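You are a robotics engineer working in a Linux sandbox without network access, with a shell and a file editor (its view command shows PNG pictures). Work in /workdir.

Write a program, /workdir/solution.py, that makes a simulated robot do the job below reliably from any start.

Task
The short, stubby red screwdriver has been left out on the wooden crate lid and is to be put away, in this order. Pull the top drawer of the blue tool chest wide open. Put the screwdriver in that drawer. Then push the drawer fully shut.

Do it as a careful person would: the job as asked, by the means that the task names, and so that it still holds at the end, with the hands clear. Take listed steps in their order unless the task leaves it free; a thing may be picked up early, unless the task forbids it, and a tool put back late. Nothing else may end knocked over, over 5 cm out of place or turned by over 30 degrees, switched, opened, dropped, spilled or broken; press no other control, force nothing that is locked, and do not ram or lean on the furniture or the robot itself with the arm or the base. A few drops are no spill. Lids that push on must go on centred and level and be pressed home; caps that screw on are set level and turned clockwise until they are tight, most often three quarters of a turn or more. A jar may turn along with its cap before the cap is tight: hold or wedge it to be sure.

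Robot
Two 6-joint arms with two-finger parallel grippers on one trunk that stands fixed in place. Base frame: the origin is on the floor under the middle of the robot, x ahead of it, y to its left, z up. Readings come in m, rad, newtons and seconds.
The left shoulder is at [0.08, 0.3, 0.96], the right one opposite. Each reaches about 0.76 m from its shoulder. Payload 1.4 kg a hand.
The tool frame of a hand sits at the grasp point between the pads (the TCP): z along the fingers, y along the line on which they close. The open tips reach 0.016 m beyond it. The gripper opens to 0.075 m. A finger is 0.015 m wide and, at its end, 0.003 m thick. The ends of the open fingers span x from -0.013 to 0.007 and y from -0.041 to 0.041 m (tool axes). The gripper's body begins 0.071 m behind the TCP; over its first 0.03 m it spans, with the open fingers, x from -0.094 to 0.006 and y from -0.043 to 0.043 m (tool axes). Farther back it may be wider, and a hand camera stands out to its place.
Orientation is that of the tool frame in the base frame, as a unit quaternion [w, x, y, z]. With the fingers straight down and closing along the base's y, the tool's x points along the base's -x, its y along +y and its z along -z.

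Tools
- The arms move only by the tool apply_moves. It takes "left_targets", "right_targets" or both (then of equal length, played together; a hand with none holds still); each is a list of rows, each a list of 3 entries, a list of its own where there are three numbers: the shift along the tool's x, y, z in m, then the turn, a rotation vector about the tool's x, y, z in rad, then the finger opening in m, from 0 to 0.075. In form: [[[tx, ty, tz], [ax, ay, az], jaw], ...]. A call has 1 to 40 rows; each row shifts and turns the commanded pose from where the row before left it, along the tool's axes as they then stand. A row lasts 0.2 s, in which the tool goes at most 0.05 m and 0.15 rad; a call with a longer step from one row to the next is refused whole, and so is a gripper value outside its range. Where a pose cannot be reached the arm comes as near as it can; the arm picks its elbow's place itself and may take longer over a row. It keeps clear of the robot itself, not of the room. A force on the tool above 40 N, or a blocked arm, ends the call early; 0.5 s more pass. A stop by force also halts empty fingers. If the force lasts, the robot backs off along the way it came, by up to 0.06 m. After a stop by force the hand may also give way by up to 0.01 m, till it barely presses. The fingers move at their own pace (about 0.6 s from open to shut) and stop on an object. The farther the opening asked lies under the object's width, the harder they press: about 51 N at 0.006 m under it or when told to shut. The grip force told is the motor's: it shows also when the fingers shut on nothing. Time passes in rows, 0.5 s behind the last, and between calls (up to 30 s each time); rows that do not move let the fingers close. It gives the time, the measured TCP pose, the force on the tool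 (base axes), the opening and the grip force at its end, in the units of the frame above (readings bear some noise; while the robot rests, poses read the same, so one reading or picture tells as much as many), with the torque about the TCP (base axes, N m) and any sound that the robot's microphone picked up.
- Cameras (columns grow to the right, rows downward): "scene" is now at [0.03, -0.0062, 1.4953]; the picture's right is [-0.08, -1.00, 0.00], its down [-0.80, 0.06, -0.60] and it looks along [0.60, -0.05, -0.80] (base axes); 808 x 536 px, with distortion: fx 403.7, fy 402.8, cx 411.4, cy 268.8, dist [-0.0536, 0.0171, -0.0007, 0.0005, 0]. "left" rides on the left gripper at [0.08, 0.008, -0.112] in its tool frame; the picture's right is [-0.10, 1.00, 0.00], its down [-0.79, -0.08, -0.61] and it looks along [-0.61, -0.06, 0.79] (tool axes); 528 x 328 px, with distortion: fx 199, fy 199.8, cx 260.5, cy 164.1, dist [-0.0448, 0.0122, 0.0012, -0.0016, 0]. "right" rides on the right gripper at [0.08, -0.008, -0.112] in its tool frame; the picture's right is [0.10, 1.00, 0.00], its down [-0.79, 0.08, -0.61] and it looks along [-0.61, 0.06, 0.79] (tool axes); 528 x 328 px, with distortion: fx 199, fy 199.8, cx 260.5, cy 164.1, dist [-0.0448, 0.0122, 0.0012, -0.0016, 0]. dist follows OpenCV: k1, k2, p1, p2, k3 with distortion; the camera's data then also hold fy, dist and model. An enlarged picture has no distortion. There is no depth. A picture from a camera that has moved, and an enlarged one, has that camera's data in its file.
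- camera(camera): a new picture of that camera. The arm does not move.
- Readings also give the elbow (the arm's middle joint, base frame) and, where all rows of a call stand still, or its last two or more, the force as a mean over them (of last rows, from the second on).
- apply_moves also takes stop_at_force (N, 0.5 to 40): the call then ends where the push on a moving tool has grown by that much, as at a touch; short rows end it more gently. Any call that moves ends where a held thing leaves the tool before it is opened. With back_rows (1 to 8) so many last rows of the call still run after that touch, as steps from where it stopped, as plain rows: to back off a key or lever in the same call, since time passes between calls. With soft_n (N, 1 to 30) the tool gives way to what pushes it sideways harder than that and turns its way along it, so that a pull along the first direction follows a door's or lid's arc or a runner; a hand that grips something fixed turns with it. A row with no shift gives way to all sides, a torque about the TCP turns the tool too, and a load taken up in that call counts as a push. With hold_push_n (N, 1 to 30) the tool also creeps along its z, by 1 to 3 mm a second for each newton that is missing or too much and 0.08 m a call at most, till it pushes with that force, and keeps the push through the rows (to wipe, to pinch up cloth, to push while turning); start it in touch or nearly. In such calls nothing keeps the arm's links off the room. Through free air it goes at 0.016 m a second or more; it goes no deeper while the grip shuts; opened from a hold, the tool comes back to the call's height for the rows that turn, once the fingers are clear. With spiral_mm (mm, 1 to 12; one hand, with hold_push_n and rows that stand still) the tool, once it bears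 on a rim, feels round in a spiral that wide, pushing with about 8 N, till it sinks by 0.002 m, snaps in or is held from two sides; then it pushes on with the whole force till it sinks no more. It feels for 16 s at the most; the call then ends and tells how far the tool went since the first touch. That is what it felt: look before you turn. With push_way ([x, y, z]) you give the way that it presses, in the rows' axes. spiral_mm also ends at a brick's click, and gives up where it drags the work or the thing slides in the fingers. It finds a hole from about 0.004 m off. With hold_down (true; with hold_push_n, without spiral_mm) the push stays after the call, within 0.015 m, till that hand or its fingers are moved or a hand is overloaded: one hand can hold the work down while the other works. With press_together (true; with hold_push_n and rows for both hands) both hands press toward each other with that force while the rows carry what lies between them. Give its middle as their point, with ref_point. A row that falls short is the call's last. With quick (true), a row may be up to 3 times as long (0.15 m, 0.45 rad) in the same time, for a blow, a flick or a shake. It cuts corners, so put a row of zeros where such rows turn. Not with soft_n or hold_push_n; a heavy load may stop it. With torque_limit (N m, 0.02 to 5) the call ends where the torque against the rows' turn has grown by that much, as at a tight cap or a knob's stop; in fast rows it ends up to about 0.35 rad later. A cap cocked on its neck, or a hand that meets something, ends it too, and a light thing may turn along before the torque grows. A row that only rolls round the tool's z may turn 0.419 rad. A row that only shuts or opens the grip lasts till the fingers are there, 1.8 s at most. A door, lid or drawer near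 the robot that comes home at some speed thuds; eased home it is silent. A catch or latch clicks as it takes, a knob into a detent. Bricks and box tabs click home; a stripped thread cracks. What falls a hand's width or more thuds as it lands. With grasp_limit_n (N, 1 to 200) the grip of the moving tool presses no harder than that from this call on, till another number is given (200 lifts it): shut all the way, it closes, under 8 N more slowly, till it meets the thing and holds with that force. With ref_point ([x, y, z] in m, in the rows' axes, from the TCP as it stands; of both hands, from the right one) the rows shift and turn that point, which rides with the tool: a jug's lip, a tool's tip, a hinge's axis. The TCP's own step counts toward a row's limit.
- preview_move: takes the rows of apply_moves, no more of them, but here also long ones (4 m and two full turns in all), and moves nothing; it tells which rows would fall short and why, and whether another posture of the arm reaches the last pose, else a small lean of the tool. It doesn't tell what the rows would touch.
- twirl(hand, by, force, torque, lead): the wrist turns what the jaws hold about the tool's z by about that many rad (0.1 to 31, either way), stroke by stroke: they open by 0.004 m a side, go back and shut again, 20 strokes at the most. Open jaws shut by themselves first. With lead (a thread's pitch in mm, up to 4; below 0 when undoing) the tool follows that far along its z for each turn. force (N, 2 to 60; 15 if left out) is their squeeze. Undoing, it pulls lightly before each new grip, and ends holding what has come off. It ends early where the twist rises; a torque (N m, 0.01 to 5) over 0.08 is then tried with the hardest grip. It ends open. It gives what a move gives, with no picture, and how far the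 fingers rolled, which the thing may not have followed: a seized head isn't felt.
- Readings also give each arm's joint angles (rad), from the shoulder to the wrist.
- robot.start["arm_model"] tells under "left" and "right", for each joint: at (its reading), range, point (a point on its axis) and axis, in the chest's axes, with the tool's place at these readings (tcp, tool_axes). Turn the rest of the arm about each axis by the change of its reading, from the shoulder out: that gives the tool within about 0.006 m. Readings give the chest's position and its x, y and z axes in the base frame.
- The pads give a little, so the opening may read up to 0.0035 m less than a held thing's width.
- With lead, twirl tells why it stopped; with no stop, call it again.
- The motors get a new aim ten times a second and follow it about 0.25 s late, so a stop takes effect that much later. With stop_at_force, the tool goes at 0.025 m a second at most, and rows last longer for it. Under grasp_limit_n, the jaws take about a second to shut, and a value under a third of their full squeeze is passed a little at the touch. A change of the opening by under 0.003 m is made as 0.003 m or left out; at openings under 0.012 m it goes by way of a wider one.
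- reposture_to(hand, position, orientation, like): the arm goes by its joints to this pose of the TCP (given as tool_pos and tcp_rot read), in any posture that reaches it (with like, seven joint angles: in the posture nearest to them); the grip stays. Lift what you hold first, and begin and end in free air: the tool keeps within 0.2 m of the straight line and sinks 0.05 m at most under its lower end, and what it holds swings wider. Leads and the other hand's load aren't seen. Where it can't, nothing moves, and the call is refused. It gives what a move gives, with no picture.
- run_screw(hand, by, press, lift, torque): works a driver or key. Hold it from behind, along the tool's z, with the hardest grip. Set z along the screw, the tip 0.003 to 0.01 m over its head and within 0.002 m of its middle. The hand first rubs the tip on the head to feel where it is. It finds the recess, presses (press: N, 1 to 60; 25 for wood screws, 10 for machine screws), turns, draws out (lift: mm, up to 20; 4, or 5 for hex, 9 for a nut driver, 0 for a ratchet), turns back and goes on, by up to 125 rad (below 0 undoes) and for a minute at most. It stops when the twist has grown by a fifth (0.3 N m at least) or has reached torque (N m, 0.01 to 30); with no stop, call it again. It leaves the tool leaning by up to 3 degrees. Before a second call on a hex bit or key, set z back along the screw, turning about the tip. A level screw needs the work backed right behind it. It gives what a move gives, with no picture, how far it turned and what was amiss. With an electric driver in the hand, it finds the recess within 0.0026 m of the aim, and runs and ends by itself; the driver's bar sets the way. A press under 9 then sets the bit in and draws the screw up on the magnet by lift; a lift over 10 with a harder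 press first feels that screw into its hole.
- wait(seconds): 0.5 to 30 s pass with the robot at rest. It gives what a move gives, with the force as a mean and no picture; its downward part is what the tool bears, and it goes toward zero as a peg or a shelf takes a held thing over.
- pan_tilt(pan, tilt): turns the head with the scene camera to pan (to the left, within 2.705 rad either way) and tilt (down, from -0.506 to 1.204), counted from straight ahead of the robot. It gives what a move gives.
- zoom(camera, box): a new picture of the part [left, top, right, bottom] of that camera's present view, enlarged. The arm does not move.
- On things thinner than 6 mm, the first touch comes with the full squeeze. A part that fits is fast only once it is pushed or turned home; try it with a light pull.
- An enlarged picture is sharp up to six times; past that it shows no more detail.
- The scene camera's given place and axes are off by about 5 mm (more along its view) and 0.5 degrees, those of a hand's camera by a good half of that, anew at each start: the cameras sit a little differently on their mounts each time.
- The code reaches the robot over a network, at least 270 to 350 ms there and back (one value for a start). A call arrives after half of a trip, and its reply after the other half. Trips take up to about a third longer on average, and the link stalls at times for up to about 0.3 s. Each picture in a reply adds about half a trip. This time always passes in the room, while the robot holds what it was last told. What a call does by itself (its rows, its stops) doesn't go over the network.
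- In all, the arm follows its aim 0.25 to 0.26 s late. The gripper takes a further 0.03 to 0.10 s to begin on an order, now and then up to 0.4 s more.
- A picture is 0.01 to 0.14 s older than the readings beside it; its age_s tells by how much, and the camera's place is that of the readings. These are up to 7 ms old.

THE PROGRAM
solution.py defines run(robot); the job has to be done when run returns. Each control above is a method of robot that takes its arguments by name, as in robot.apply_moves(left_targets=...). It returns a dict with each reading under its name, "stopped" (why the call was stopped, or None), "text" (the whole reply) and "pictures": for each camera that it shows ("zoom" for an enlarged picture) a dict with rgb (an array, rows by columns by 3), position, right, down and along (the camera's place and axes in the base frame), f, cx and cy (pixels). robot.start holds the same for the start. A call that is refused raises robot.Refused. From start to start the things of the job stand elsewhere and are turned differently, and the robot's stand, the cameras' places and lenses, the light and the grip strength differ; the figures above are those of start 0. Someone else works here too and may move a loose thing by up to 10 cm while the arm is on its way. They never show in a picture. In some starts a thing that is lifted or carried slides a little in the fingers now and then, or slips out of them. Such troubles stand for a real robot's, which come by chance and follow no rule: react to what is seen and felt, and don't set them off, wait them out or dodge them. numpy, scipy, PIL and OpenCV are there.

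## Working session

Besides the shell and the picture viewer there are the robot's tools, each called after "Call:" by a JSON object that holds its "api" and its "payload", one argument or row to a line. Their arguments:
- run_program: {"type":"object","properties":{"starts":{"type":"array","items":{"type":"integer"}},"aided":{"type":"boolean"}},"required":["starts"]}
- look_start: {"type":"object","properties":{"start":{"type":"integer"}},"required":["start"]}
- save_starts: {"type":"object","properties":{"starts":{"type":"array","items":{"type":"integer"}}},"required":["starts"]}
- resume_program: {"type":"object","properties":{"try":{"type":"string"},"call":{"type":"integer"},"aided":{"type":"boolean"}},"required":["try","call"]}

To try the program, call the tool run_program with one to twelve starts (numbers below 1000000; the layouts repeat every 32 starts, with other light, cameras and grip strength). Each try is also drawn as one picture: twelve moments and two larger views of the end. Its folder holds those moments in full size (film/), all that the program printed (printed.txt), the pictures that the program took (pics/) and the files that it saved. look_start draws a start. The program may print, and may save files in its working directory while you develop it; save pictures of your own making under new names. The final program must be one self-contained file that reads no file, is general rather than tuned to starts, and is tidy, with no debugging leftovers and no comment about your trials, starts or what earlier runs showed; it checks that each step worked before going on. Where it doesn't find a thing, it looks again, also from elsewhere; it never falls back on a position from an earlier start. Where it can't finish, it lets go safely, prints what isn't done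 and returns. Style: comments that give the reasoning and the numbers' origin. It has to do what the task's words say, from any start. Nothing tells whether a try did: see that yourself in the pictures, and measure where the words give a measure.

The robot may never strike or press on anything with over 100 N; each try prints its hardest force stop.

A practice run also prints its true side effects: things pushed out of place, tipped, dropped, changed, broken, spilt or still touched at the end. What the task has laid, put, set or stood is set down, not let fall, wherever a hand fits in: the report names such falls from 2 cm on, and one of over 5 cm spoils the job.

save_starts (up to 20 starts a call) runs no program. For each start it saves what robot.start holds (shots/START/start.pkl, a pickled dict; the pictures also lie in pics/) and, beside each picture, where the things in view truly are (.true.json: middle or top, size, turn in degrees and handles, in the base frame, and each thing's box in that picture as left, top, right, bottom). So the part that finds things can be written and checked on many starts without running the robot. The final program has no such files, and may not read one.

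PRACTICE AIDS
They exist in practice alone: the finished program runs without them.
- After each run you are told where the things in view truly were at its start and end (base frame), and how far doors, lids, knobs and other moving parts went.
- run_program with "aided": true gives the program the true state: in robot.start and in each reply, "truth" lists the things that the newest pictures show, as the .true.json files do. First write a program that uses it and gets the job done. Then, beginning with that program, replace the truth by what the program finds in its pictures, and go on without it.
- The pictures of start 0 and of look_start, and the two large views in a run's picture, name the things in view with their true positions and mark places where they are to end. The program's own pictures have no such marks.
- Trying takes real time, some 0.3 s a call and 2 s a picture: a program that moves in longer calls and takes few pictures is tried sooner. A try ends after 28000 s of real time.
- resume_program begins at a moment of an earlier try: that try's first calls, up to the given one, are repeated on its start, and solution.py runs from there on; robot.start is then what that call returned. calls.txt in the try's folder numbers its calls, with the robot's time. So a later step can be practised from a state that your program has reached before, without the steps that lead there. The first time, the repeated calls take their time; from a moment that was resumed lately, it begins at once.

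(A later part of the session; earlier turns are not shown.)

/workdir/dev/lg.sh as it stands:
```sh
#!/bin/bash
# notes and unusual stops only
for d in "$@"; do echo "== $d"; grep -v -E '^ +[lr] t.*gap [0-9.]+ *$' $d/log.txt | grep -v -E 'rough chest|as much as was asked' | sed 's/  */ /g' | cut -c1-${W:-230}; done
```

```bash
cd /workdir; cat dev/p40_see.py dev/p50_arm.py
```

```text
# ---------------------------------------------------------------- finding things

def soft(x):
    """A smooth step from 0 to 1 as x passes from about -2 to 2."""
    return 1 / (1 + np.exp(-np.clip(x, -20, 20)))


def log_colours(rgb):
    """Logs of the channels: their differences hardly change with the brightness."""
    return np.moveaxis(np.log(cv2.GaussianBlur(rgb.astype(np.float32), (0, 0), 0.7) + 10), -1, 0)


def redness(rgb):
    """Near 1 on the handle's red: log R/G is 0.75 there, and 0.4 where it is overexposed.
    Wood and brass come to 0.35 as well, but have much more green than blue."""
    r, g, b = log_colours(rgb)
    return soft((r - g - np.maximum(g - b - 0.1, 0) - 0.34) / 0.05)


def blueness(rgb):
    """Log B/R: some 0.8 higher on the chest's paint than on bare metal in any light."""
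    r, _, b = log_colours(rgb)
    return b - r


class Chest:
    """The shut top drawer's pull, and the chest's axes: inward, to the left and up."""

    def __init__(self, pull, heading):
        self.pull, self.heading = pull, heading
        self.axes = turn(UP, heading)
        self.inward, self.left = self.axes[:, 0], self.axes[:, 1]

    def front(self, sideways, heights):
        """A grid of points on the plane of the lips, from the pull."""
        return self.pull + sideways[None, :, None] * self.left + heights[:, None, None] * UP


def spot_chest(pic):
    """Roughly where the chest is: the upright plane on which the four top lips show
    as bare metal with blue paint below, each at its height. None if there is none."""
    blue = blueness(pic["rgb"])
    sideways = np.arange(-0.8, 0.8, 0.01)
    lips = -PULL_SPACING * np.arange(4)
    heights = np.r_[lips, lips - LIP_HEIGHT / 2 - 0.012]
    best, chest = 0.4 * PULL_LENGTH / 0.01, None
    for heading in np.radians(np.arange(-20, 21, 2)):
        for x in np.arange(0.5, 1.1, 0.005):
            guess = Chest(np.array([x, -0.2, PULL_HEIGHT]), heading)
            seen = sample(pic, blue, guess.front(sideways, heights))
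            match = np.clip((seen[4:] - seen[:4]) / 0.5, -1, 1)
            if match.mean(0).sum() > best:
                best = match.mean(0).sum()
                window = np.convolve(match[0] - 0.3, np.ones(round(PULL_LENGTH / 0.01)), "same")
                chest = Chest(guess.pull + sideways[window.argmax()] * guess.left, heading)
    return chest


def measure_chest(pic, rough):
    """Place the chest by the lower corners of its top lip. They are level and a known
    length apart, which fixes range and heading. None if the lip isn't seen whole."""
    sideways, heights = np.arange(-0.38, 0.38, 0.001), np.arange(0.010, -0.036, -0.0005)
    blue = sample(pic, blueness(pic["rgb"]), rough.front(sideways, heights))
    metal, paint = np.percentile(blue[:, abs(sideways) < 0.2], [15, 85])
    blue = soft(10 * ((blue - metal) / max(paint - metal, 0.3) - 0.5))
    edge = (1 - blue[:-8]) * blue[8:]  # metal, and paint 4 mm lower
    columns = np.flatnonzero((edge.max(0) > 0.5) & (abs(sideways) < 0.26))
    if len(columns) < 300:
        return None
    lower = (heights[:-8] - 0.002) @ edge[:, columns]**2 / (edge[:, columns]**2).sum(0)
    line = least_squares(lambda c: np.polyval(c, sideways[columns]) - lower, [0, np.median(lower)],
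                         loss="soft_l1", f_scale=0.0005).x
    rows = np.round((heights[0] - np.polyval(line, sideways) - 0.005) / 0.0005).astype(int)
    on_lip = cv2.blur(blue, (1, 7))[np.clip(rows, 0, len(heights) - 1), np.arange(len(sideways))]
    middle = len(sideways) // 2
    painted = np.flatnonzero(np.convolve(on_lip, np.ones(5) / 5, "same") > 0.5)
    if not (painted < middle).any() or not (painted > middle).any():
        return None
    ends = sideways[[painted[painted < middle].max(), painted[painted > middle].min()]]
    corners = rough.pull + ends[:, None] * rough.left + np.polyval(line, ends)[:, None] * UP
    if abs(PULL_LENGTH / (ends[1] - ends[0]) - 1) > 0.05:
        return None
    downward = (corners - pic["position"]) / (pic["position"][2] - corners[:, 2:])
    right, left = pic["position"] + downward * PULL_LENGTH / np.linalg.norm(downward[1] - downward[0])
    along = left - right
    return Chest((left + right) / 2 + LIP_HEIGHT / 2 * UP, np.arctan2(-along[0], along[1]))


def lying(heading):
    """The screwdriver's axes where it rests on something level."""
    return turn(UP, heading) @ turn([0, 1, 0], REST_DIP)


class Screwdriver:
    """A pose: the point on the axis to grip at, and axes (to the tip, sideways, up)."""

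    def __init__(self, grip, axes):
        self.grip, self.axes = grip, axes

    @property
    def heading(self):
        return np.arctan2(self.axes[1, 0], self.axes[0, 0])

    def relative_to(self, p, R):
        return Screwdriver(R.T @ (self.grip - p), R.T @ self.axes)

    def carried_to(self, p, R):
        return Screwdriver(p + R @ self.grip, R @ self.axes)

    def between_pads(self):
        """This tool-frame pose as shut jaws force it to be: centred, and flat against them.
        Friction can keep it askew, so the direction of its axis stays."""
        ahead = self.axes[:, 0]
        up = unit(np.cross(ahead, [0, -np.sign(ahead[0]), 0]))
        pinched = self.grip + ((PAD - self.grip) @ ahead) * ahead
        return Screwdriver(self.grip - pinched * [0, 1, 0], np.c_[ahead, np.cross(up, ahead), up])

    def rings(self):
        """Surface points, ring by ring. The section is a rounded square."""
        a = np.linspace(0, 2 * np.pi, 16, endpoint=False)
        section = np.c_[0 * a, np.cos(a), np.sin(a)]
        section /= np.linalg.norm(section, ord=2.6, axis=1, keepdims=True)
        along, width = np.array(PROFILE)[:, :2].T
        local = width[:, None, None] * section + (along - GRIP_AT)[:, None, None] * [1, 0, 0]
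        return self.grip + local @ self.axes.T


class Match:
    """Scores screwdriver poses by drawing them over the part of a picture round a place."""

    def __init__(self, pic, place, size):
        self.pic, self.size = pic, size
        half = 0.09 * pic["f"] / max((place - pic["position"]) @ pic["along"], 0.03)
        self.corner, self.scale = project(pic, place) - half, size / (2 * half)
        warp = np.c_[np.eye(2) * self.scale, -self.corner * self.scale]
        rgb = cv2.GaussianBlur(pic["rgb"], (0, 0), max(0.3, 0.4 / self.scale))
        rgb = cv2.warpAffine(rgb, warp, (size, size), borderValue=(200, 200, 200))
        self.red = redness(rgb)
        # The black grip, sheen and all, is under 0.75 as bright as the red beside it.
        # Shadows on the wood are as dark, but browner; the red's own green and blue,
        # equal in white light, tell the colour cast. The press is as dark too, but green:
        # log G/R is 0.2 there and under 0.05 on the grip.
        r, g, b = log_colours(rgb)
        bright, cast = (np.average(c, weights=self.red + 1e-9) for c in (rgb[..., 0], g - b))
        dark = soft((0.75 - rgb.max(2) / bright) / 0.05) * soft((0.05 + 1.3 * cast - r + b) / 0.04)
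        dark *= (1 - self.red) * soft((0.11 - g + r) / 0.02)
        # Dark counts for less than red either way, as fingers are dark too. Before the
        # drawer's black liner it earns nothing, and the bright shaft stands out instead.
        shown = cv2.warpAffine(np.ones(pic["rgb"].shape[:2]), warp, (size, size))
        gloom = soft((np.average(dark, weights=shown + 1e-9) - 0.62) / 0.04)
        self.gains = {RED: shown * (2 * self.red - 1 + 0.4 * dark * (1 - gloom)),
                      BLACK: shown * ((1.3 * dark - 0.7) * (1 - gloom) + 0.3 * gloom * np.minimum(2 * dark - 1, 0)),
                      STEEL: shown * gloom * (1 - 2 * dark)}

    def draw(self, thing):
        corners = np.round((project(self.pic, thing.rings()) - self.corner) * self.scale * 16)
        corners = np.clip(corners, -1e5, 1e5).astype(np.int32)
        viewer = (self.pic["position"] - thing.grip) @ thing.axes[:, 0] + GRIP_AT
        labels = np.zeros((self.size, self.size), np.uint8)
        for k in sorted(range(len(PROFILE) - 1),
                        key=lambda k: -abs((PROFILE[k][0] + PROFILE[k + 1][0]) / 2 - viewer)):
            hull = cv2.convexHull(corners[k:k + 2].reshape(-1, 2))
            cv2.fillConvexPoly(labels, hull, PROFILE[k][2], shift=4)
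        return labels

    def score(self, thing):
        labels = self.draw(thing)
        return sum(gain[labels == colour].sum() for colour, gain in self.gains.items())

    def quality(self, thing):
        """From 0 to 1: how well the red parts and, as far as it shows, the grip agree."""
        labels = self.draw(thing)
        red, black = labels == RED, labels == BLACK
        overlap = self.red[red].sum() / max(np.maximum(self.red, red).sum(), 1)
        slack = 0.3 * red.sum() + 1
        return overlap * ((self.gains[BLACK][black] >= 0).sum() + slack) / (black.sum() + slack)

    def centred(self, thing, freedom):
        """The pose shifted so that its red parts lie on the red within some 3 cm of them."""
        grid = np.moveaxis(np.mgrid[:self.size, :self.size][::-1], 0, -1)
        for _ in range(2):
            drawn = self.draw(thing) == RED
            if not drawn.any():
                break
            middle = grid[drawn].mean(0)
            weights = self.red * np.exp(-((grid - middle)**2).sum(-1) / (0.3 * self.size)**2)
            seen = np.tensordot(weights, grid, 2) / (weights.sum() + 1e-9)
            pixel = project(self.pic, thing.grip) + (seen - middle) / self.scale
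            depth = (thing.grip - self.pic["position"]) @ self.pic["along"]
            grip = (at_height(self.pic, pixel, thing.grip[2]) if freedom == LYING
                    else self.pic["position"] + depth * rays(self.pic, pixel))
            thing = Screwdriver(grip[0], thing.axes)
        return thing

    def refine(self, thing, freedom):
        """The best pose near this one."""
        sight = unit(thing.grip - self.pic["position"])
        ways = (np.diag([1, 1, 0]) if freedom == LYING
                else np.c_[camera_axes(self.pic)[:, :2], 2 * sight * (freedom == FREE)])
        # Seen end on, the picture tells little of the axis; this holds it in place then.
        stiffness = 0.002 * self.red.sum()

        def pose(v):
            yaw, dip = 0.1 * v[3], 0.1 * v[4] * (freedom != LYING)
            return Screwdriver(thing.grip + 0.004 * ways @ v[:3],
                               turn(UP, yaw) @ thing.axes @ turn([0, 1, 0], dip))

        def cost(v):
            tried = pose(v)
            # What lies on the lid can't seem steeper than its rest and the camera's error.
            steep = max(abs(tried.axes[2, 0]) - 0.22, 0) * (freedom != HELD)
            return stiffness * (v[3]**2 + v[4]**2 + 2000 * steep) - self.score(tried)

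        return pose(descend(cost, np.zeros(5), 1, xatol=0.05, fatol=0.5).x)


def red_spots(pic, near, radius):
    """Places at the height of `near`, and within a radius of it, that show as red
    patches of a size that the handle's ends could have; the largest comes first."""
    mask = (redness(pic["rgb"]) > 0.5).astype(np.uint8)
    _, _, stats, centres = cv2.connectedComponentsWithStats(mask)
    spots = []
    for pixels, place in zip(stats[1:, cv2.CC_STAT_AREA], at_height(pic, centres, near[2])[1:]):
        depth = (place - pic["position"]) @ pic["along"]
        area = pixels * (depth / pic["f"])**2  # the butt seen square on is 9 cm2
        if depth > 0 and np.linalg.norm(place - near) < radius and 0.4e-4 < area < 40e-4:
            spots.append((area, place))
    return [place for _, place in sorted(spots, key=lambda spot: -spot[0])]


def fit_screwdriver(pic, place, attitudes, freedom):
    """The screwdriver near a place in an enlarged picture, with axes near one of those
    given; None if nothing fits. True fits have a quality of 0.5 to 0.9."""
    match = Match(pic, place, 130)
    guesses = [match.centred(Screwdriver(place, axes), freedom) for axes in attitudes]
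    guesses.sort(key=match.score, reverse=True)
    thing = max((match.refine(guess, freedom) for guess in guesses[:4]), key=match.score)
    match = Match(pic, thing.grip, 300)
    thing = match.refine(match.refine(thing, freedom), freedom)
    return thing if match.quality(thing) > 0.4 else None


# ---------------------------------------------------------------- moving

class Arm:
    """Moves one arm. Rows count from the commanded pose, so that is kept here beside
    the measured one (p, R), which trails it by up to a centimetre."""

    def __init__(self, robot, hand):
        self.robot, self.hand = robot, hand
        self.kinematics = Kinematics(robot.start, hand)
        self.read(robot.start)
        self.command, self.jaw = (self.p, self.R), WIDE
        self.load = np.zeros((0, 3))  # the outline of what it last held, in the tool frame

    def read(self, reply):
        self.p = np.array(reply[f"{self.hand}_tool_pos"])
        self.R = Rotation.from_quat(np.roll(reply[f"{self.hand}_tcp_rot"], -1)).as_matrix()
        self.force = np.array(reply[f"{self.hand}_force"])  # DBG
        self.gap = reply[f"{self.hand}_finger_gap"]

    def holding(self):
        return self.jaw == 0 and self.gap > 0.002

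    def play(self, poses, step=0.03, **options):
        """Run straight from pose to pose, in rows of at most this step and 0.12 rad.
        False if the robot cut the move short."""
        rows, (p, R) = [], self.command
        for goal, axes in poses:
            spin = Rotation.from_matrix(R.T @ axes).as_rotvec()
            count = int(max(np.linalg.norm(goal - p) / step, np.linalg.norm(spin) / 0.12)) + 1
            for _ in range(count):
                rows.append([(R.T @ (goal - p) / count).tolist(), (spin / count).tolist(), self.jaw])
                R = R @ Rotation.from_rotvec(spin / count).as_matrix()
            p, R = goal, axes
        for first in range(0, len(rows), 40):
            reply = self.robot.apply_moves(**{f"{self.hand}_targets": rows[first:first + 40]},
                                           **options)
            self.read(reply)
            trace(self, p, reply)  # DBG
            if reply["stopped"] or "out of reach" in reply["text"]:
                # The command is then set back to where the tool got.
                self.command = self.p, R if angle_between(R, self.R) < 0.04 else self.R
                return False
        self.command = p, R
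        return True

    def shift(self, by, **options):
        return self.play([(self.command[0] + by, self.command[1])], **options)

    def set_jaws(self, opening):
        self.jaw = float(opening)
        self.play([self.command] * 4)  # they take 0.6 s and may start 0.5 s late

    def travel(self, p, R, floor=0.0):
        """Go to a pose by turning the joints evenly, which can't leave their ranges. On
        the way the shoulder lifts the hand and its load till they clear the floor given.

        With the elbow almost straight, friction alone can read as a force that stops the
        move. So it is taken up once more, slowly, unless the load was lost.
        """
        outline = hand_outline(self.jaw)
        if self.holding():
            outline = np.vstack([outline, self.load])
        for step in (0.03, 0.01):
            first, last = (self.kinematics.inverse(*pose)[0] for pose in (self.command, (p, R)))
            poses = []
            for q in np.linspace(first, last, int(abs(last - first).max() / 0.06) + 2):
                pose = self.kinematics.forward(q)
                while lowest(outline, *pose) < floor and q[1] > first[1] - 1:
                    q[1] -= 0.01
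                    pose = self.kinematics.forward(q)
                poses.append(pose)
            if self.play(poses + [(p, R)], step):
                return True
            if self.jaw == 0 and not self.holding():
                break
        return False

    def step_to(self, p):
        """Add to the command what is missing to this place. While the hand keeps moving
        the same way its lag stays the same, and it arrives within a millimetre or two."""
        self.shift(p - self.p, step=0.01)

    def feel(self, way, limit, steps, **options):
        """Creep one way, at most to the level of a limit. True if something stopped the hand.

        Friction hides a light touch in the force readings, but the soft joints show it:
        so many steps then bring less than one.
        """
        left = [(limit - self.p) @ way]
        while left[-1] > 0:
            self.shift(CREEP * way, **options)
            left.append((limit - self.p) @ way)
            if len(left) > steps and left[-steps - 1] - left[-1] < CREEP:
                return True
        return False

    def feel_down(self, expected):
        """Downward a step adds only 1 N, and a joint that turns back can cost two."""
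        return self.feel(-UP, expected - 0.035 * UP, 4)

    def feel_along(self, way, expected):
        """Along the arm a step adds 6 N or more, so the touch has to end sooner."""
        return self.feel(way, expected + 0.03 * way, 2, stop_at_force=14)

    def rise(self, height):
        """Lift a hand that presses lightly on something off it, by about this much."""
        target = self.p[2] + height - CREEP / 2
        self.shift(3 * CREEP * UP)
        for _ in range(8):
            if self.p[2] < target:
                self.shift(CREEP * UP)
```

```bash
cd /workdir; cat dev/p60_plan.py dev/p65_dbg.py
```

```text
# ---------------------------------------------------------------- planning

def plan_pinch(kinematics, chest):
    """Where along the pull, and with which tool axes, one hand can follow the whole stroke.

    The jaws close upright on the strip. Nearly level fingers and a place near the middle
    are preferred; the arm must stretch for the shut drawer and fold for the open one.
    """
    options = []
    for aside, heading, pitch in product(np.arange(-0.24, 0.25, 0.02), np.radians([0, 10, 20]),
                                         np.radians(np.arange(4, 25, 4))):
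        p = chest.pull + aside * chest.left + 0.004 * UP  # pitched tips lie below the TCP
        R = aim(chest.heading + heading, pitch, -np.pi / 2)
        room = min(kinematics.inverse(p - out * chest.inward, R)[1]
                   for out in np.linspace(-0.025, TRAVEL + 0.015, 6))
        options.append((pitch + 0.4 * heading + 0.6 * abs(aside + 0.05) + 7 * max(0, 0.08 - room), p, R))
    return min(options, key=lambda option: option[0])[1:]


class Grasp:
    """A way to take the lying screwdriver, `along` its axis from the handle's middle.

    The jaws may be `skew` to the axis, and the hand may lean and tilt to reach farther.
    `p` is the TCP once shut, `touch` where the open tips meet the lid, and `back` the way
    out, which keeps the screwdriver between the fingers.
    """

    def __init__(self, thing, flip, skew, lean, tilt, along):
        self.choice = flip, skew, lean, tilt, along
        # Past this tilt the lower finger has the handle only by the edge of its pad.
        self.firm = abs(tilt) < np.radians(36) and along < 0.02
        heading = thing.heading + flip + skew
        self.R = across(heading, lean, tilt)
        self.width = 2 * np.interp(GRIP_AT + along, *np.array(PROFILE)[:, :2].T)
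        self.gap = min(WIDE, self.width + 0.023 + 0.022 * abs(skew) + 0.012 * abs(tilt))
        self.surface = thing.grip[2] - AXIS_HEIGHT
        normal = turn(level(heading), tilt) @ UP
        self.back = unit(normal - self.R[:, 2])
        p = thing.grip + along * thing.axes[:, 0] - self.R @ PAD
        sunk = self.surface + 0.001 - lowest(finger_tips(self.width), p, self.R)
        self.p = p + max(sunk, 0) * UP
        self.touch = self.p + (self.surface - lowest(finger_tips(self.gap), self.p, self.R)) * UP
        self.hover = self.touch + HOVER * unit(self.back + UP * (not self.firm))


def plan_grasp(kinematics, thing, missed, present=None):
    """The plainest grasp within reach, or None. It shuns the tool axes with which the
    screwdriver was missed before, and keeps near the present ones if they are given.

    Costs are in degrees of tilt, which is what most weakens the hold.
    """
    outline = hand_outline(0.06)
    body = outline[outline[:, 2] < -0.03]
    margins = 0.08 * (0.016 - body[:, 2])  # the hand may be turned 5 degrees off its readings
    options = []
    for along, steepest in ((0, 55), (-0.008, 55), (0.012, 55), (0.04, 65), (0.055, 65)):
        for flip, skew, lean, tilt in product((0, 180), range(-30, 31, 15),
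                                              [*range(-30, 30, 10), *range(30, 66, 5)],
                                              range(-steepest, steepest + 1, 5)):
            cost = (abs(tilt) + max(abs(tilt) - 25, 0) + 0.3 * abs(lean) + 0.45 * abs(skew)
                    + 700 * abs(along) + flip / 30)
            options.append((cost, np.radians([flip, skew, lean, tilt]), along))
    best, found = np.inf, None
    for cost, angles, along in sorted(options, key=lambda option: option[0]):
        if cost >= best:
            break
        grasp = Grasp(thing, *angles, along)
        room = kinematics.inverse(grasp.touch, grasp.R)[1]
        if room < 0.01:
            continue
        room = min(room, kinematics.inverse(grasp.hover, grasp.R)[1] + 0.03)
        clear = (grasp.touch[2] + body @ grasp.R[2] - margins).min() - grasp.surface
        cost += 400 * max(0, 0.08 - room) + 1200 * max(0, BOARD - PANEL + 0.008 - clear)
        cost += 20 * (not grasp.firm) + 25 * sum(angle_between(R, grasp.R) < 0.35 for R in missed)
        if present is not None:
            cost += 15 * angle_between(present, grasp.R)
        if room > 0.01 and clear > 0 and cost < best:
            best, found = cost, grasp
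    return found


class Landing:
    """A tool pose that lays the held screwdriver on a surface, its handle over a place.

    `dip` and `tilt` turn it from the way it rests; it then has `fall` left to settle by.
    """

    def __init__(self, held, place, heading, dip=0.0, tilt=0.0):
        self.R = (turn(UP, heading) @ turn([1, 0, 0], tilt) @ turn([0, 1, 0], REST_DIP + dip)
                  @ held.axes.T)
        self.p = place - self.R @ held.grip
        bearing = np.vstack([held.rings().reshape(-1, 3), finger_tips(RELEASE)])
        rise = place[2] - lowest(bearing, self.p, self.R)
        self.p = self.p + rise * UP
        self.fall = rise - AXIS_HEIGHT
        self.back = unit(0.6 * UP - self.R[:, 2])


def plan_stow(kinematics, held, chest, out):
    """The landing in the near left corner of the drawer, drawn `out` so far, that keeps
    the hand farthest from the rim. Gives it with that distance less what else is amiss.

    The corner may be at the end of the arm's reach, where only a hand that is tilted
    well over gets to the floor. So all five freedoms are searched.
    """
    corner = chest.pull + (INSIDE_FRONT - out) * chest.inward + INSIDE_HALF_WIDTH * chest.left
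    corner[2] = DRAWER_FLOOR
    outline = np.vstack([hand_outline(RELEASE), held.rings()[:, ::4].reshape(-1, 3)])

    def landing(v):
        return Landing(held, corner + 0.1 * (v[0] * chest.inward - v[1] * chest.left), *v[2:])

    def merit(v):
        pose, clear, room = landing(v), np.inf, np.inf
        points = outline @ pose.R.T
        for back in np.linspace(0, ENTRY, 4):  # on the way in as well
            p = pose.p + back * pose.back
            x, y, z = ((points + p - corner) @ chest.axes).T + [[0], [0], [DRAWER_FLOOR]]
            clear = min(clear, np.maximum(z - FRONT_TOP, x).min(), np.maximum(z - SIDE_TOP, -y).min())
            room = min(room, kinematics.inverse(p, pose.R)[1])
        return (min(clear, 0.028) - 0.5 * max(0, 0.06 - room) - 0.03 * max(0, 0.2 - room)
                - 1.5 * max(0, pose.fall - 0.008)
                - 0.1 * max(0, abs(v[4]) - 0.95) - 0.1 * max(0, abs(v[3]) - 0.35))

    def cost(v):  # among equals, the most upright
        return 0.003 * (v[3]**2 + v[4]**2) - merit(v)

    seeds = sorted((np.array([*place, heading, 0, tilt]) for place, heading, tilt in product(
        [(0.7, 0.7), (1.2, 0.5), (0.6, 1.3)], np.radians(np.arange(0, 360, 30)),
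        (-0.8, -0.4, 0, 0.4, 0.8))), key=cost)
    best = min((descend(cost, v, 0.2) for v in seeds[:12]), key=lambda result: result.fun).x
    return landing(best), merit(best)


LOG = []  # DBG
def note(*a):  # DBG
    LOG.append(" ".join(np.array2string(np.asarray(x), precision=4, suppress_small=True, max_line_width=200) if isinstance(x, (np.ndarray, tuple, list)) else (f"{x:.4f}" if isinstance(x, float) else str(x)) for x in a))  # DBG
    open("log.txt", "a").write(LOG[-1] + "\n")  # DBG
def trace(arm, goal, reply):  # DBG
    note("   ", arm.hand[0], "t%.0f" % reply["t"], "p", arm.p, "lag", np.round((goal - arm.p) * 1000, 1), "F", arm.force, "gap", arm.gap, (reply["stopped"] or "")[:150], "REACH " + reply["text"][reply["text"].index("out of reach"):][:200] if "out of reach" in reply["text"] else "", "SOUND " + str(reply.get("sound")) if reply.get("sound") else "")  # DBG
def keep(name, pic, thing=None):  # DBG
    im = pic["rgb"].copy()  # DBG
    if thing is not None:  # DBG
        for ring in project(pic, thing.rings()):  # DBG
            cv2.polylines(im, [np.round(ring).astype(np.int32)], True, (0, 255, 0))  # DBG
    cv2.imwrite(f"v{len(LOG):03d}_{name}.png", im[:, :, ::-1])  # DBG
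    import pickle  # DBG
    pickle.dump(pic, open(f"v{len(LOG):03d}_{name}.pkl", "wb"))  # DBG
```

```bash
cd /workdir; cat dev/p70_job.py; cat dev/x_far.py dev/vs.py dev/env.py
```

```text
# ---------------------------------------------------------------- the job

class Unfinished(Exception):
    """A step can't be done; the message says why."""


class Job:
    """The right hand works the drawer and holds it while the left one fetches."""

    def __init__(self, robot):
        self.robot = robot
        self.left, self.right = Arm(robot, "left"), Arm(robot, "right")
        self.chest = None
        self.chest_view = None  # how the head saw the chest, and where its shut pull showed
        self.shut_at = None     # the right TCP on the pull of the shut drawer
        self.grasp = None       # by which the screwdriver was last taken
        self.missed = []        # the tool axes of grasps that didn't catch it
        self.sag = 0.0          # how far the outstretched left hand hangs below its readings
        self.to_do = ["open the drawer", "put the screwdriver in", "shut the drawer"]

    # ---- looking

    def picture(self, camera, pan=None, tilt=None):
        if pan is not None:
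            self.robot.pan_tilt(pan=pan, tilt=tilt)
        return self.robot.camera(camera=camera)["pictures"][camera]

    def enlarged(self, camera, pic, place, radius):
        """A new picture of what lies within a radius of a place that `pic` shows."""
        size = np.array(pic["rgb"].shape[1::-1])
        across_view = 2 * radius * pic["f"] / max((place - pic["position"]) @ pic["along"], 0.05)
        half = size / 2 * np.clip(across_view / size[1], 1 / 6, 1)  # sharp up to six times
        middle = np.clip(project(pic, place), half, size - half)
        box = np.r_[middle - half, middle + half].round().astype(int).tolist()
        return self.robot.zoom(camera=camera, box=box)["pictures"]["zoom"]

    def park(self, arm, heading, floor=0.0):
        """Fold an arm in, toward a heading and low enough for the head to see past it."""
        shoulder = np.array([*arm.kinematics.base[:2], 0.95])
        arm.travel(shoulder + 0.34 * level(heading), aim(heading, np.radians(45)), floor)

    def see_chest(self, parked, pan, tilt):
        self.park(self.right, parked)
        pic = self.picture("scene", pan, tilt)
        rough = spot_chest(pic)
        return rough and measure_chest(self.enlarged("scene", pic, rough.pull, 0.27), rough)

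    def find_chest(self):
        for view in ((0, -0.3, 0.7), (-0.3, -0.5, 0.6), (-0.3, 0.1, 0.6)):
            chest = self.see_chest(*view)
            note("chest", chest and chest.pull, chest and chest.heading)  # DBG
            if chest and abs(chest.pull[2] - PULL_HEIGHT) < 0.035:
                self.chest_view = view, chest.pull
                self.chest = Chest(np.array([*chest.pull[:2], PULL_HEIGHT]), chest.heading)
                return
        raise Unfinished("the tool chest's top drawer was not found")

    def views_of_lid(self):
        """Pictures of the lid, one at a time: the head's, with the left arm out of its
        way on either side, and then the left hand's from above."""
        arm = self.left
        for parked, floor, pan in ((1.05, OVER_LID, 0.55), (-0.1, OVER_RIM, 0.8)):
            self.park(arm, parked, floor)
            yield "scene", self.picture("scene", pan, 0.85)
        for heading in (0.1, 0.6):
            over = np.array([*arm.kinematics.base[:2], 1.0]) + 0.5 * level(heading)
            arm.travel(over, aim(heading, np.radians(65)), OVER_RIM)
            yield "left", self.picture("left")

    def find_screwdriver(self):
        lid = np.array([*self.left.kinematics.base[:2], PANEL + AXIS_HEIGHT])
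        for camera, pic in self.views_of_lid():
            for spot in red_spots(pic, lid, 0.85)[:5]:  # a little more than the arm's reach
                close = self.enlarged(camera, pic, spot, 0.09)
                thing = fit_screwdriver(close, spot, [lying(a) for a in ALL_WAYS], LYING)
                keep("find", close, thing)  # DBG
                note("found", camera, thing and thing.grip, thing and np.degrees(thing.heading), "r", thing and np.linalg.norm(thing.grip - lid))  # DBG
                if thing:
                    return thing
        raise Unfinished("the screwdriver was not found on the lid")

    def see_close(self, expected, radius, freedom=FREE):
        """The screwdriver near its expected pose as the left hand's camera sees it, or None.

        Here its size in the picture gives the range, so this pose is relative to the hand
        and free of the errors in the arm's readings.
        """
        close = self.enlarged("left", self.picture("left"), expected.grip, 0.05 + radius)
        attitudes = [turn(UP, a) @ expected.axes for a in (0, -0.4, 0.4)]
        thing = fit_screwdriver(close, expected.grip, attitudes, freedom)
        keep("hand", close, thing)  # DBG
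        note("hand sees", thing and thing.grip, thing and np.round((thing.grip - expected.grip) * 1000, 1), thing and np.round(np.degrees([thing.heading, np.arcsin(thing.axes[2, 0])])), thing and Match(close, thing.grip, 300).quality(thing))  # DBG
        return thing if thing and np.linalg.norm(thing.grip - expected.grip) < radius else None

    # ---- the drawer

    def drawn_out(self):
        return (self.shut_at - self.right.p) @ self.chest.inward

    def has_pull(self):
        return self.right.jaw == 0 and 0.018 < self.right.gap < 0.036  # the strip is 26 mm high

    def pinch_pull(self, out):
        """Take the pull of the drawer that stands about this far out."""
        arm, inward = self.right, self.chest.inward
        p, R = plan_pinch(arm.kinematics, self.chest)
        note("pinch", p, R[:, 2])  # DBG
        face = p + (FACE_BEHIND - 0.02 - out) * inward  # the tips reach 2 cm past the TCP
        arm.set_jaws(0.06)
        arm.travel(face - min(0.08, TRAVEL + 0.04 - out) * inward, R)
        arm.play([(face - 0.04 * inward, R)], step=0.01)
        arm.step_to(face - 0.025 * inward)
        arm.feel_along(inward, face)
        arm.shift(-0.004 * inward)  # so that the tips don't scrape the paint
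        arm.set_jaws(0)
        note("pinched", arm.p, arm.gap)  # DBG
        return self.has_pull()

    def let_go_of_pull(self):
        """Open the right hand and back off, as far as the arm can fold."""
        arm = self.right
        arm.set_jaws(0.06)
        room = TRAVEL + 0.04 - (self.chest.pull - arm.p) @ self.chest.inward
        arm.shift(-np.clip(room, 0.03, 0.07) * self.chest.inward, step=0.01)

    def slide_drawer(self, out):
        """Move the pinched drawer to its stop, which is about this far out."""
        arm = self.right
        way = self.chest.inward * (1 if out < TRAVEL / 2 else -1)
        stop = self.shut_at - out * self.chest.inward
        for short in (0.05, 0.015):  # the runners take 5 to 15 N
            if self.has_pull() and (stop - arm.p) @ way > short:
                arm.shift(((stop - arm.p) @ way - short) * way, step=0.015)
        if self.has_pull():
            arm.feel_along(way, stop)
        note("drawer", self.drawn_out(), arm.gap)  # DBG

    def open_drawer(self):
        out = 0
        for _ in range(4):
            if self.pinch_pull(out):
                if self.shut_at is None:
                    self.shut_at = self.right.p
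                self.slide_drawer(TRAVEL)
                if self.has_pull() and self.drawn_out() > TRAVEL - 0.02:
                    self.right.shift(0.004 * self.chest.inward)  # ease off the stop
                    return
                out = max(self.drawn_out(), 0)
            self.let_go_of_pull()
            if self.shut_at is None:
                self.find_chest()
        raise Unfinished("the drawer could not be pulled open")

    def shut_drawer(self):
        """Push the drawer home, let go, and see that it stays there. From the same view
        as at first, the shut pull shows within 2 mm of the same place."""
        view, shut_pull = self.chest_view
        out = self.drawn_out()
        for _ in range(3):
            if self.has_pull() or self.pinch_pull(out):
                self.slide_drawer(0)
            out = self.drawn_out()
            self.let_go_of_pull()
            seen = self.see_chest(*view)
            note("shut check", out, seen and (seen.pull - shut_pull) * 1000)  # DBG
            if seen:
                out = (shut_pull - seen.pull) @ self.chest.inward
            if out < 0.004:
                return
        raise Unfinished("the drawer could not be pushed fully shut")

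    # ---- the screwdriver

    def hover_over(self, thing):
        """Bring the open hand over the screwdriver and see it from there. Gives it with
        the grasp, or None if it isn't where it was expected."""
        arm = self.left
        grasp = plan_grasp(arm.kinematics, thing, self.missed)
        for _ in range(3):
            if grasp is None:
                note("no grasp")  # DBG
                return None
            note("grasp", np.degrees(grasp.choice[:4]), grasp.choice[4], grasp.touch)  # DBG
            arm.jaw = grasp.gap
            far = np.linalg.norm(grasp.hover - arm.p) > 0.08
            arm.travel(grasp.hover, grasp.R, OVER_LID if far else BOARD + 0.01)
            thing = self.see_close(thing, 0.05)
            grasp = thing and plan_grasp(arm.kinematics, thing, self.missed, arm.R)
            if (grasp and np.linalg.norm(grasp.hover - arm.p) < 0.035
                    and angle_between(grasp.R, arm.R) < 0.3):
                return thing, grasp
        return None

    def close_on(self, thing, grasp):
        """Lower the open fingers round the screwdriver till they touch the lid, and shut
        them. Gives its pose in the tool frame if they have it."""
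        arm, self.grasp = self.left, grasp
        note("grasp", np.degrees(grasp.choice[:4]), grasp.choice[4], grasp.touch)  # DBG
        arm.jaw = grasp.gap
        above = grasp.touch + 0.010 * grasp.back / grasp.back[2]
        arm.play([(grasp.hover, grasp.R), (above + 0.025 * grasp.back, grasp.R)], step=0.01)
        for back in (0.012, 0):
            arm.step_to(above + back * grasp.back)
        touched = arm.feel_down(grasp.touch)
        note("touch", touched, np.round((arm.p - grasp.touch) * 1000, 1))  # DBG
        self.sag = np.clip(grasp.surface + arm.p[2] - grasp.touch[2] - PANEL, 0, 0.02)
        seen = self.see_close(thing, 0.02)
        if not (touched and seen):
            return None
        missing = (Grasp(seen, *grasp.choice).touch - arm.p) * [1, 1, 0]
        if np.linalg.norm(missing) > 0.005:
            arm.shift(missing, step=0.004)  # the tips slide the rest of the way on the lid
            note("slid", np.round(missing * 1000, 1), np.round((Grasp(seen, *grasp.choice).touch - arm.p) * 1000, 1))  # DBG
            keep("slid", self.picture("left"))  # DBG
        rise = grasp.p[2] - grasp.touch[2]
        if rise > 0.002:
            arm.rise(rise)
        elif rise < -0.006:  # the lower of two tilted fingers must follow the lid as it shuts
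            arm.shift(rise * UP)
        arm.set_jaws(0)
        note("shut on", arm.gap, grasp.width)  # DBG
        keep("shut", self.picture("left"))  # DBG
        # Caught 30 degrees askew between the pads' edges, it is up to 14 mm wider.
        if arm.holding() and (not grasp.firm or -0.008 < arm.gap - grasp.width < 0.016):
            return seen.relative_to(arm.p, arm.R).between_pads()
        return None

    def pick_up(self, thing, grasp):
        """Lift the screwdriver and give its pose in the hand, or None if it isn't there.
        A grasp that isn't firm only draws it along the lid, to where a firm one reaches."""
        arm = self.left
        held = self.close_on(thing, grasp)
        if held and grasp.firm:
            arm.play([(grasp.touch + 0.05 * grasp.back, grasp.R)], step=0.01)
            return self.see_in_hand(held)
        nearer = np.zeros(3)
        if held:
            out = (thing.grip - arm.kinematics.base) * [1, 1, 0]
            nearer = -max(np.linalg.norm(out) - EASY_REACH, 0.03) * unit(out)
            arm.shift(nearer, step=0.005)
            note("drawn", np.round(nearer * 1000), arm.gap)  # DBG
            keep("drawn", self.picture("left"))  # DBG
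        else:
            self.missed.append(grasp.R)
        arm.set_jaws(grasp.gap)
        arm.play([(grasp.touch + nearer + 0.04 * grasp.back, grasp.R), (grasp.hover + nearer, grasp.R)], step=0.01)
        return None

    def see_in_hand(self, expected):
        """The screwdriver's pose in the tool frame, or None if the fingers are empty."""
        arm = self.left
        if not arm.holding():
            return None
        seen = self.see_close(expected.carried_to(arm.p, arm.R), 0.02, HELD)
        held = seen.relative_to(arm.p, arm.R).between_pads() if seen else expected
        note("held", held.grip, held.axes[:, 0])  # DBG
        arm.load = held.rings().reshape(-1, 3)
        return held

    def set_down(self, p, R, back):
        """From some way `back`, lower the screwdriver till it touches near this tool pose,
        let go and return. It stays in the hand if there is nothing to set it on."""
        arm = self.left
        start, above = arm.command, p + 0.010 * UP
        arm.play([(above + 0.05 * back, R)], step=0.01)
        for distance in (0.03, 0.015, 0):
            arm.step_to(above + distance * back)
        touched = arm.feel_down(p)
        note("floor", touched, np.round((arm.p - p) * 1000, 1))  # DBG
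        keep("down", self.picture("left"))  # DBG
        if touched:
            arm.shift(3 * CREEP * UP)  # takes off the push, but doesn't lift
            arm.set_jaws(min(arm.gap + RELEASE - 0.033, WIDE))
        arm.play([(above, R), start], step=0.01)
        keep("out", self.picture("left"))  # DBG

    def stow(self, held):
        """Carry the screwdriver over and lay it in the drawer, unless it slips out before."""
        arm = self.left
        for _ in range(3):
            landing, merit = plan_stow(arm.kinematics, held, self.chest, self.drawn_out())
            note("stow", merit, landing.p, landing.R[:, 2], "fall", landing.fall, "room", arm.kinematics.inverse(landing.p, landing.R)[1], arm.kinematics.inverse(landing.p + ENTRY * landing.back, landing.R)[1])  # DBG
            if merit < -0.02:
                raise Unfinished("the drawer's floor is out of reach")
            p = landing.p + self.sag * UP
            arrived = arm.travel(p + ENTRY * landing.back, landing.R, OVER_RIM)
            before, held = held, self.see_in_hand(held)
            if held is None:
                return
            if np.abs(held.rings() - before.rings()).max() < 0.012:
                break  # else it has slid in the fingers, and needs a new plan
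        if arrived:
            self.set_down(p, landing.R, landing.back)
        if arm.holding():
            raise Unfinished("the screwdriver could not be set down in the drawer")

    def shows_in_drawer(self, pic):
        middle = self.chest.pull + (0.2 - self.drawn_out()) * self.chest.inward
        middle[2] = DRAWER_FLOOR + AXIS_HEIGHT
        for spot in red_spots(pic, middle, 0.4):
            x, y, _ = (spot - middle) @ self.chest.axes
            note("red near drawer", spot)  # DBG
            if abs(x) < 0.18 and abs(y) < INSIDE_HALF_WIDTH + 0.01:
                return True
        return False

    def lies_in_drawer(self):
        """Whether the left hand, from where it is, or else the head sees the screwdriver
        on the open drawer's floor. The left arm ends clear of the drawer."""
        if self.left.jaw == 0:
            self.left.set_jaws(WIDE)
        by_hand = self.picture("left")
        self.park(self.left, 0.5, OVER_RIM)
        return (self.shows_in_drawer(by_hand)
                or self.shows_in_drawer(self.picture("scene", -0.15, 0.9)))

    def put_in(self):
        for _ in range(8):
            found = self.hover_over(self.find_screwdriver())
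            held = found and self.pick_up(*found)
            if held:
                self.stow(held)
                if self.lies_in_drawer():
                    return
        raise Unfinished("the screwdriver could not be picked up and carried over")

    def work(self):
        self.park(self.left, 1.05, OVER_LID)
        self.find_chest()
        for step in (self.open_drawer, self.put_in, self.shut_drawer):
            step()
            self.to_do.pop(0)

    def let_go(self):
        """Free both hands. A screwdriver still held goes back to where it was taken."""
        if self.left.holding():
            self.left.travel(self.grasp.hover, self.grasp.R, OVER_RIM)
            self.set_down(self.grasp.p, self.grasp.R, self.grasp.back)
        if self.right.jaw == 0:
            self.let_go_of_pull()


def run(robot):
    job = Job(robot)
    try:
        job.work()
    except (Unfinished, robot.Refused) as trouble:
        print(f"Not done: {', '.join(job.to_do)} ({trouble}).")
        job.let_go()
    else:
        print("The screwdriver is in the top drawer, and the drawer is shut.")


def run(robot):
    """Test: far-style pinch at the present place, slide it out to r = FAR, then draw it back."""
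    FAR = 0.755
    job = Job(robot)
    arm = job.left
    thing = job.find_screwdriver()
    found = None
    while not found:
        found = job.hover_over(thing)
        if not found:
            thing = job.find_screwdriver()
    thing = found[0]
    out = (thing.grip - arm.kinematics.base) * [1, 1, 0]
    push = (FAR - np.linalg.norm(out)) * unit(out)
    far = plan_grasp(arm.kinematics, Screwdriver(thing.grip + push, thing.axes), [])
    grasp = Grasp(thing, *far.choice)
    arm.jaw = grasp.gap
    arm.travel(grasp.hover, grasp.R, BOARD + 0.01)
    thing = job.see_close(thing, 0.05)
    grasp = Grasp(thing, *far.choice)
    held = job.close_on(thing, grasp)
    print("first", np.degrees(far.choice[:4]).round(), far.choice[4], "gap", arm.gap)
    arm.shift(push, step=0.005)
    print("pushed", arm.gap)
    arm.set_jaws(grasp.gap)
    arm.play([(grasp.touch + push + 0.04 * grasp.back, grasp.R), (grasp.hover + push, grasp.R)], step=0.01)
    for _ in range(3):
        thing = job.find_screwdriver()
        r = np.linalg.norm((thing.grip - arm.kinematics.base)[:2])
        print("r %.3f heading %.0f" % (r, np.degrees(thing.heading)))
        if r < 0.68:
            break
        found = job.hover_over(thing)
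        if found:
            print(np.degrees(found[1].choice[:4]).round(), found[1].choice[4], job.pick_up(*found) is not None)
            if arm.holding():
                job.let_go()
                break
import sys,glob,cv2,numpy as np
fs=[]
for a in sys.argv[3:]: fs+=sorted(glob.glob(a))
cols,w=int(sys.argv[1]),int(sys.argv[2]);ims=[]
for f in fs:
    i=cv2.imread(f);i=cv2.resize(i,(w,int(w*328/528)),interpolation=cv2.INTER_AREA)
    cv2.putText(i,f.split('/')[-2].split('start')[-1]+' '+f.split('/')[-1][:-4],(3,14),0,0.5,(0,255,255),1);ims.append(i)
h=ims[0].shape[0];W=np.zeros((h*((len(ims)+cols-1)//cols),w*cols,3),np.uint8)
for k,i in enumerate(ims):W[(k//cols)*h:(k//cols+1)*h,(k%cols)*w:(k%cols+1)*w]=i
cv2.imwrite('/workdir/pics/a.png',W)
import glob,pickle,json,sys,os,time
for f in sorted(glob.glob('/workdir/dev/p[0-9]*.py')): exec(open(f).read())
np.set_printoptions(precision=4,suppress=True,linewidth=200)
def data(s,run='009'): return pickle.load(open(f'/workdir/runs/{run}_start{s}/data.pkl','rb'))
def load(f):
    f=f.replace('.png','').replace('.json','')
    c=json.load(open(f+'.json'));c['rgb']=cv2.imread(f+'.png')[:,:,::-1].copy()
    for k in('position','right','down','along'):c[k]=np.array(c[k])
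    return c
def sheet(ims,cols,w,out='/workdir/pics/a.png'):
    ims=[cv2.resize(i if i.ndim==3 else np.dstack([i]*3),(w,int(i.shape[0]*w/i.shape[1])),interpolation=cv2.INTER_AREA) for i in ims]
    h=max(i.shape[0] for i in ims);W=np.zeros((h*((len(ims)+cols-1)//cols),w*cols,3),np.uint8)
    for k,i in enumerate(ims):W[(k//cols)*h:(k//cols)*h+i.shape[0],(k%cols)*w:(k%cols+1)*w]=i
    cv2.imwrite(out,W[:,:,::-1])
S9=[1,2,3,4,5,9,16,18,23,24]
def over(pic,th,size=300):
    m=Match(pic,th.grip,size);L=m.draw(th)
    im=cv2.warpAffine(pic['rgb'],np.c_[np.eye(2)*m.scale,-m.corner*m.scale],(size,size))
    im[cv2.Canny(L*60,20,40)>0]=(0,255,0);return im,m.quality(th)
```

```bash
cd /workdir; dev/lg.sh runs/015_start{13,14,19,27}; python3 dev/vs.py 5 380 'runs/015_start13/v*hand.png' 'runs/015_start13/v*slid.png' 'runs/015_start13/v*shut.png'; ls runs/015_start13
```

```text
== runs/015_start13
found scene [0.678 0.3126 0.8165] 8.3594 r 0.6184
grasp [ 0. 0. 35. 0.] 0 [0.6724 0.3117 0.8171]
hand sees [0.674 0.3159 0.8189] [-4. 3.3 2.4] [ 5. -9.] 0.8013
hand sees [0.6817 0.3282 0.8157] [ 7.7 12.3 -3.2] [ 28. -10.] 0.8169
grasp [ 0. 30. 55. -45.] -0.0080 [0.6696 0.3196 0.8384]
touch True [-7.2 -0.8 4.3]
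hand sees [0.7089 0.3862 0.8192] [27.2 58. 3.5] [54. -0.] 0.6246
found scene [0.7998 0.3094 0.8165] -6.2718 r 0.7400
grasp [ 0. -30. 55. 35.] -0.0080 [0.7855 0.3133 0.8354]
hand sees [0.7984 0.3115 0.8244] [-1.4 2.1 7.9] [-22. -11.] 0.8765
grasp [ 0. -15. 55. 35.] -0.0080 [0.7848 0.3175 0.8417]
touch True [-5.6 -2.6 16.5]
hand sees [0.8005 0.3088 0.8211] [ 2.1 -2.7 -3.3] [-37. -10.] 0.8720
slid [ 9.7 3.3 -0. ] [ 0.9 0.7 -19.5]
shut on 0.0000 0.0333
found scene [0.8038 0.3133 0.8165] -13.5861 r 0.7442
grasp [ 0. -15. 55. 35.] -0.0080 [0.7894 0.3172 0.8338]
hand sees [0.8027 0.318 0.8245] [-1.1 4.7 8. ] [-17. -12.] 0.8853
grasp [ 0. -15. 55. 35.] -0.0080 [0.7887 0.3228 0.8418]
touch True [-5.9 -2.4 15.8]
hand sees [0.8021 0.3196 0.8229] [-0.7 1.7 -1.6] [-28. -8.] 0.9080
slid [ 6.3 6.6 -0. ] [ -1.3 2.2 -17.4]
shut on 0.0000 0.0333
found scene [0.8135 0.3281 0.8165] -27.3950 r 0.7542
grasp [ 0. -15. 50. 55.] 0 [0.8069 0.3308 0.8415]
hand sees [0.8096 0.3353 0.8272] [-3.9 7.2 10.7] [-31. -10.] 0.8207
grasp [ 0. -15. 45. 55.] 0 [0.8031 0.3379 0.8526]
touch True [-13.2 -4.9 -0.3]
hand sees [0.8081 0.3346 0.8251] [-1.4 -0.7 -2.2] [-39. -10.] 0.9053
slid [12.1 5. -0. ] [ 0.9 2.7 -0.6]
shut on 0.0000 0.0330
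== runs/015_start14
found scene [0.6515 0.3883 0.8165] 101.1117 r 0.5981
grasp [ 0. 0. 0. -20.] 0 [0.6495 0.3859 0.8264]
hand sees [0.6593 0.3994 0.8024] [ 7.8 11.1 -14.1] [103. -4.] 0.8064
hand sees [0.6675 0.3921 0.8081] [ 8.2 -7.4 5.7] [104. -6.] 0.8055
grasp [180. 30. 50. 55.] 0 [0.6611 0.3951 0.8337]
touch True [-8.7 -3.4 14.8]
hand sees [0.6728 0.3947 0.808 ] [ 5.3 2.6 -0.1] [109. -6.] 0.7718
slid [13.8 5.5 -0. ] [ 4.1 1.1 -3.6]
shut on 0.0312 0.0330
 l t60 p [0.8054 0.4217 0.823 ] lag [ 1. -1.4 -10.2] F [ 0.5 -0.3 1.9] gap 0.0312 REACH out of reach, approached as far as the arm can: row 30 (row 30: the arm is stretched; short by 0.003 m and 0.0 rad)
right_tool_pos: [0.3976, -0.2994, 0.8843]
right_tcp_rot: [0.001, -0.005, 1.0, -0.004 
found scene [0.8086 0.4268 0.8165] 124.6290 r 0.7593
grasp [180. 15. 50. 55.] 0.0120 [0.7952 0.4391 0.8399]
hand sees [0.8245 0.4307 0.8096] [15.9 3.9 -6.9] [126. -6.] 0.7341
grasp [180. -30. 0. 60.] 0.0550 [0.7857 0.476 0.8264]
hand sees [0.8249 0.4325 0.8072] [ 0.5 1.8 -2.3] [127. -6.] 0.7461
grasp [180. -30. 10. 60.] 0.0550 [0.7858 0.4785 0.8246]
touch True [-15.5 2. 6.5]
hand sees None None None None
found scene [0.8085 0.427 0.8165] 124.3894 r 0.7593
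grasp [180. 15. 50. 55.] 0.0120 [0.7951 0.4393 0.8399]
hand sees [0.8252 0.4299 0.8086] [16.7 2.9 -7.9] [127. -5.] 0.7227
grasp [180. -30. 10. 60.] 0.0550 [0.7862 0.4761 0.826 ]
hand sees [0.8346 0.4222 0.8016] [ 9.4 -7.7 -7.1] [128. -10.] 0.6363
no grasp
found scene [0.8082 0.4266 0.8165] 124.4153 r 0.7589
grasp [180. 15. 50. 55.] 0.0120 [0.7948 0.4389 0.8399]
hand sees [0.8244 0.4314 0.8093] [16.2 4.8 -7.2] [126. -6.] 0.7300
grasp [180. -30. 0. 60.] 0.0550 [0.7857 0.4767 0.8262]
hand sees [0.8252 0.4323 0.8073] [ 0.8 0.9 -2.1] [127. -6.] 0.7521
grasp [180. -30. 10. 60.] 0.0550 [0.786 0.4782 0.8246]
touch True [-15. 1.1 6.4]
hand sees None None None None
== runs/015_start19
found scene [0.6762 0.3957 0.8165] 43.4261 r 0.6236
grasp [ 0. 0. 40. 0.] 0 [0.6718 0.3916 0.8168]
hand sees [0.6855 0.3975 0.8202] [9.3 1.8 3.7] [42. -7.] 0.8240
hand sees [0.6826 0.4043 0.8316] [-2.9 6.8 11.4] [ 41. -11.] 0.8957
grasp [ 0. 0. 55. -45.] -0.0080 [0.6704 0.3959 0.851 ]
touch True [-8.4 5.4 -0.6]
hand sees [0.6795 0.4012 0.8305] [-3.1 -3. -1.1] [ 36. -10.] 0.9013
slid [ 4.6 -7.5 -0. ] [ 1.4 -4. -0.1]
shut on 0.0000 0.0333
 l t56 p [0.7916 0.4169 0.856 ] lag [ -5.6 -6.6 -30.1] F [ 1.3 0.6 -0.6] gap 0.0660 REACH out of reach, approached as far as the arm can: row 1 (row 1: the arm is stretched; short by 0.0 m and 0.052 rad)
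right_tool_pos: [0.3997, -0.2994, 0.8847]
right_tcp_rot: [0.005, -0.006, 1.0, -0.004]
 
found scene [0.8492 0.396 0.8165] 119.7238 r 0.7950
no grasp
found scene [0.8493 0.3959 0.8165] 119.6657 r 0.7951
no grasp
found scene [0.8488 0.3957 0.8165] 119.6906 r 0.7946
no grasp
== runs/015_start27
found scene [0.6969 0.3922 0.8165] 81.7104 r 0.6436
grasp [ 0. 0. 35. -25.] 0 [0.6942 0.3869 0.8297]
hand sees [0.7056 0.393 0.8305] [ 8.7 0.9 14. ] [79. -8.] 0.7633
hand sees [0.7003 0.3987 0.8343] [-5.3 5.6 3.9] [80. -6.] 0.7105
grasp [ 0. -30. 55. -50.] -0.0080 [0.693 0.3868 0.8585]
touch True [-10.8 3.5 -1.9]
hand sees [0.6969 0.3961 0.8332] [-3.4 -2.6 -1.2] [80. -5.] 0.6601
slid [ 7.4 -6.1 0. ] [ 0.5 -2.6 0.5]
 l t46 p [0.6918 0.3877 0.8581] lag [ -2.9 -3.4 -29.3] F [ 0. -0.1 0.4] gap 0.0750 stopped in row 1 (left hand): the force on the tool passed its limit at 40 N (the readings are from after the stop); the commanded pose is now the 
shut on 0.0000 0.0333
found scene [0.7375 0.412 0.8165] 100.0146 r 0.6868
grasp [ 0. -30. 45. -30.] 0 [0.7337 0.4067 0.834 ]
hand sees [0.746 0.4157 0.8312] [ 8.4 3.6 14.7] [98. -8.] 0.7278
grasp [ 0. -30. 40. -35.] 0 [0.7416 0.4109 0.8516]
touch True [-7.3 -1.2 -2.6]
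hand sees [0.7431 0.4188 0.8304] [-2.9 3.1 -0.8] [99. -6.] 0.6438
slid [4.5 4.3 0. ] [0.3 2.7 1.6]
shut on 0.0000 0.0330
found scene [0.8021 0.4297 0.8165] 56.5984 r 0.7535
grasp [ 0. -15. 55. -45.] -0.0080 [0.7915 0.4198 0.8379]
hand sees [0.8051 0.434 0.8364] [ 3. 4.3 19.9] [54. -5.] 0.7530
grasp [ 0. 0. 55. -55.] 0 [0.7995 0.4295 0.8586]
touch True [-17.1 1.7 -1.2]
hand sees [0.8019 0.4319 0.8356] [-3.2 -2.1 -0.8] [53. -8.] 0.8766
slid [13.8 -3.6 0. ] [-0.3 -1. 0.5]
shut on 0.0000 0.0330
 l t148 p [0.8007 0.4344 0.8596] lag [ -6.5 -6.4 -29.3] F [-2.5 0.2 0.6] gap 0.0680 REACH out of reach, approached as far as the arm can: row 1 (row 1: the arm is stretched; short by 0.0 m and 0.07 rad)
right_tool_pos: [0.3972, -0.3031, 0.8843]
right_tcp_rot: [0.001, 0.001, 1.0, -0.003]
ri 
found scene [0.8269 0.4217 0.8165] 56.6418 r 0.7766
no grasp
calls.txt
film
film.png
log.txt
pics
printed.txt
solution.py
v001_find.pkl
v001_find.png
v004_hand.pkl
v004_hand.png
v006_hand.pkl
v006_hand.png
v019_hand.pkl
v019_hand.png
v024_find.pkl
v024_find.png
v027_hand.pkl
v027_hand.png
v037_hand.pkl
v037_hand.png
v040_slid.pkl
v040_slid.png
v043_shut.pkl
v043_shut.png
v046_find.pkl
v046_find.png
v049_hand.pkl
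v049_hand.png
v059_hand.pkl
v059_hand.png
v062_slid.pkl
v062_slid.png
v065_shut.pkl
v065_shut.png
v068_find.pkl
v068_find.png
v071_hand.pkl
v071_hand.png
v083_hand.pkl
v083_hand.png
v086_slid.pkl
v086_slid.png
v089_shut.pkl
v089_shut.png
```

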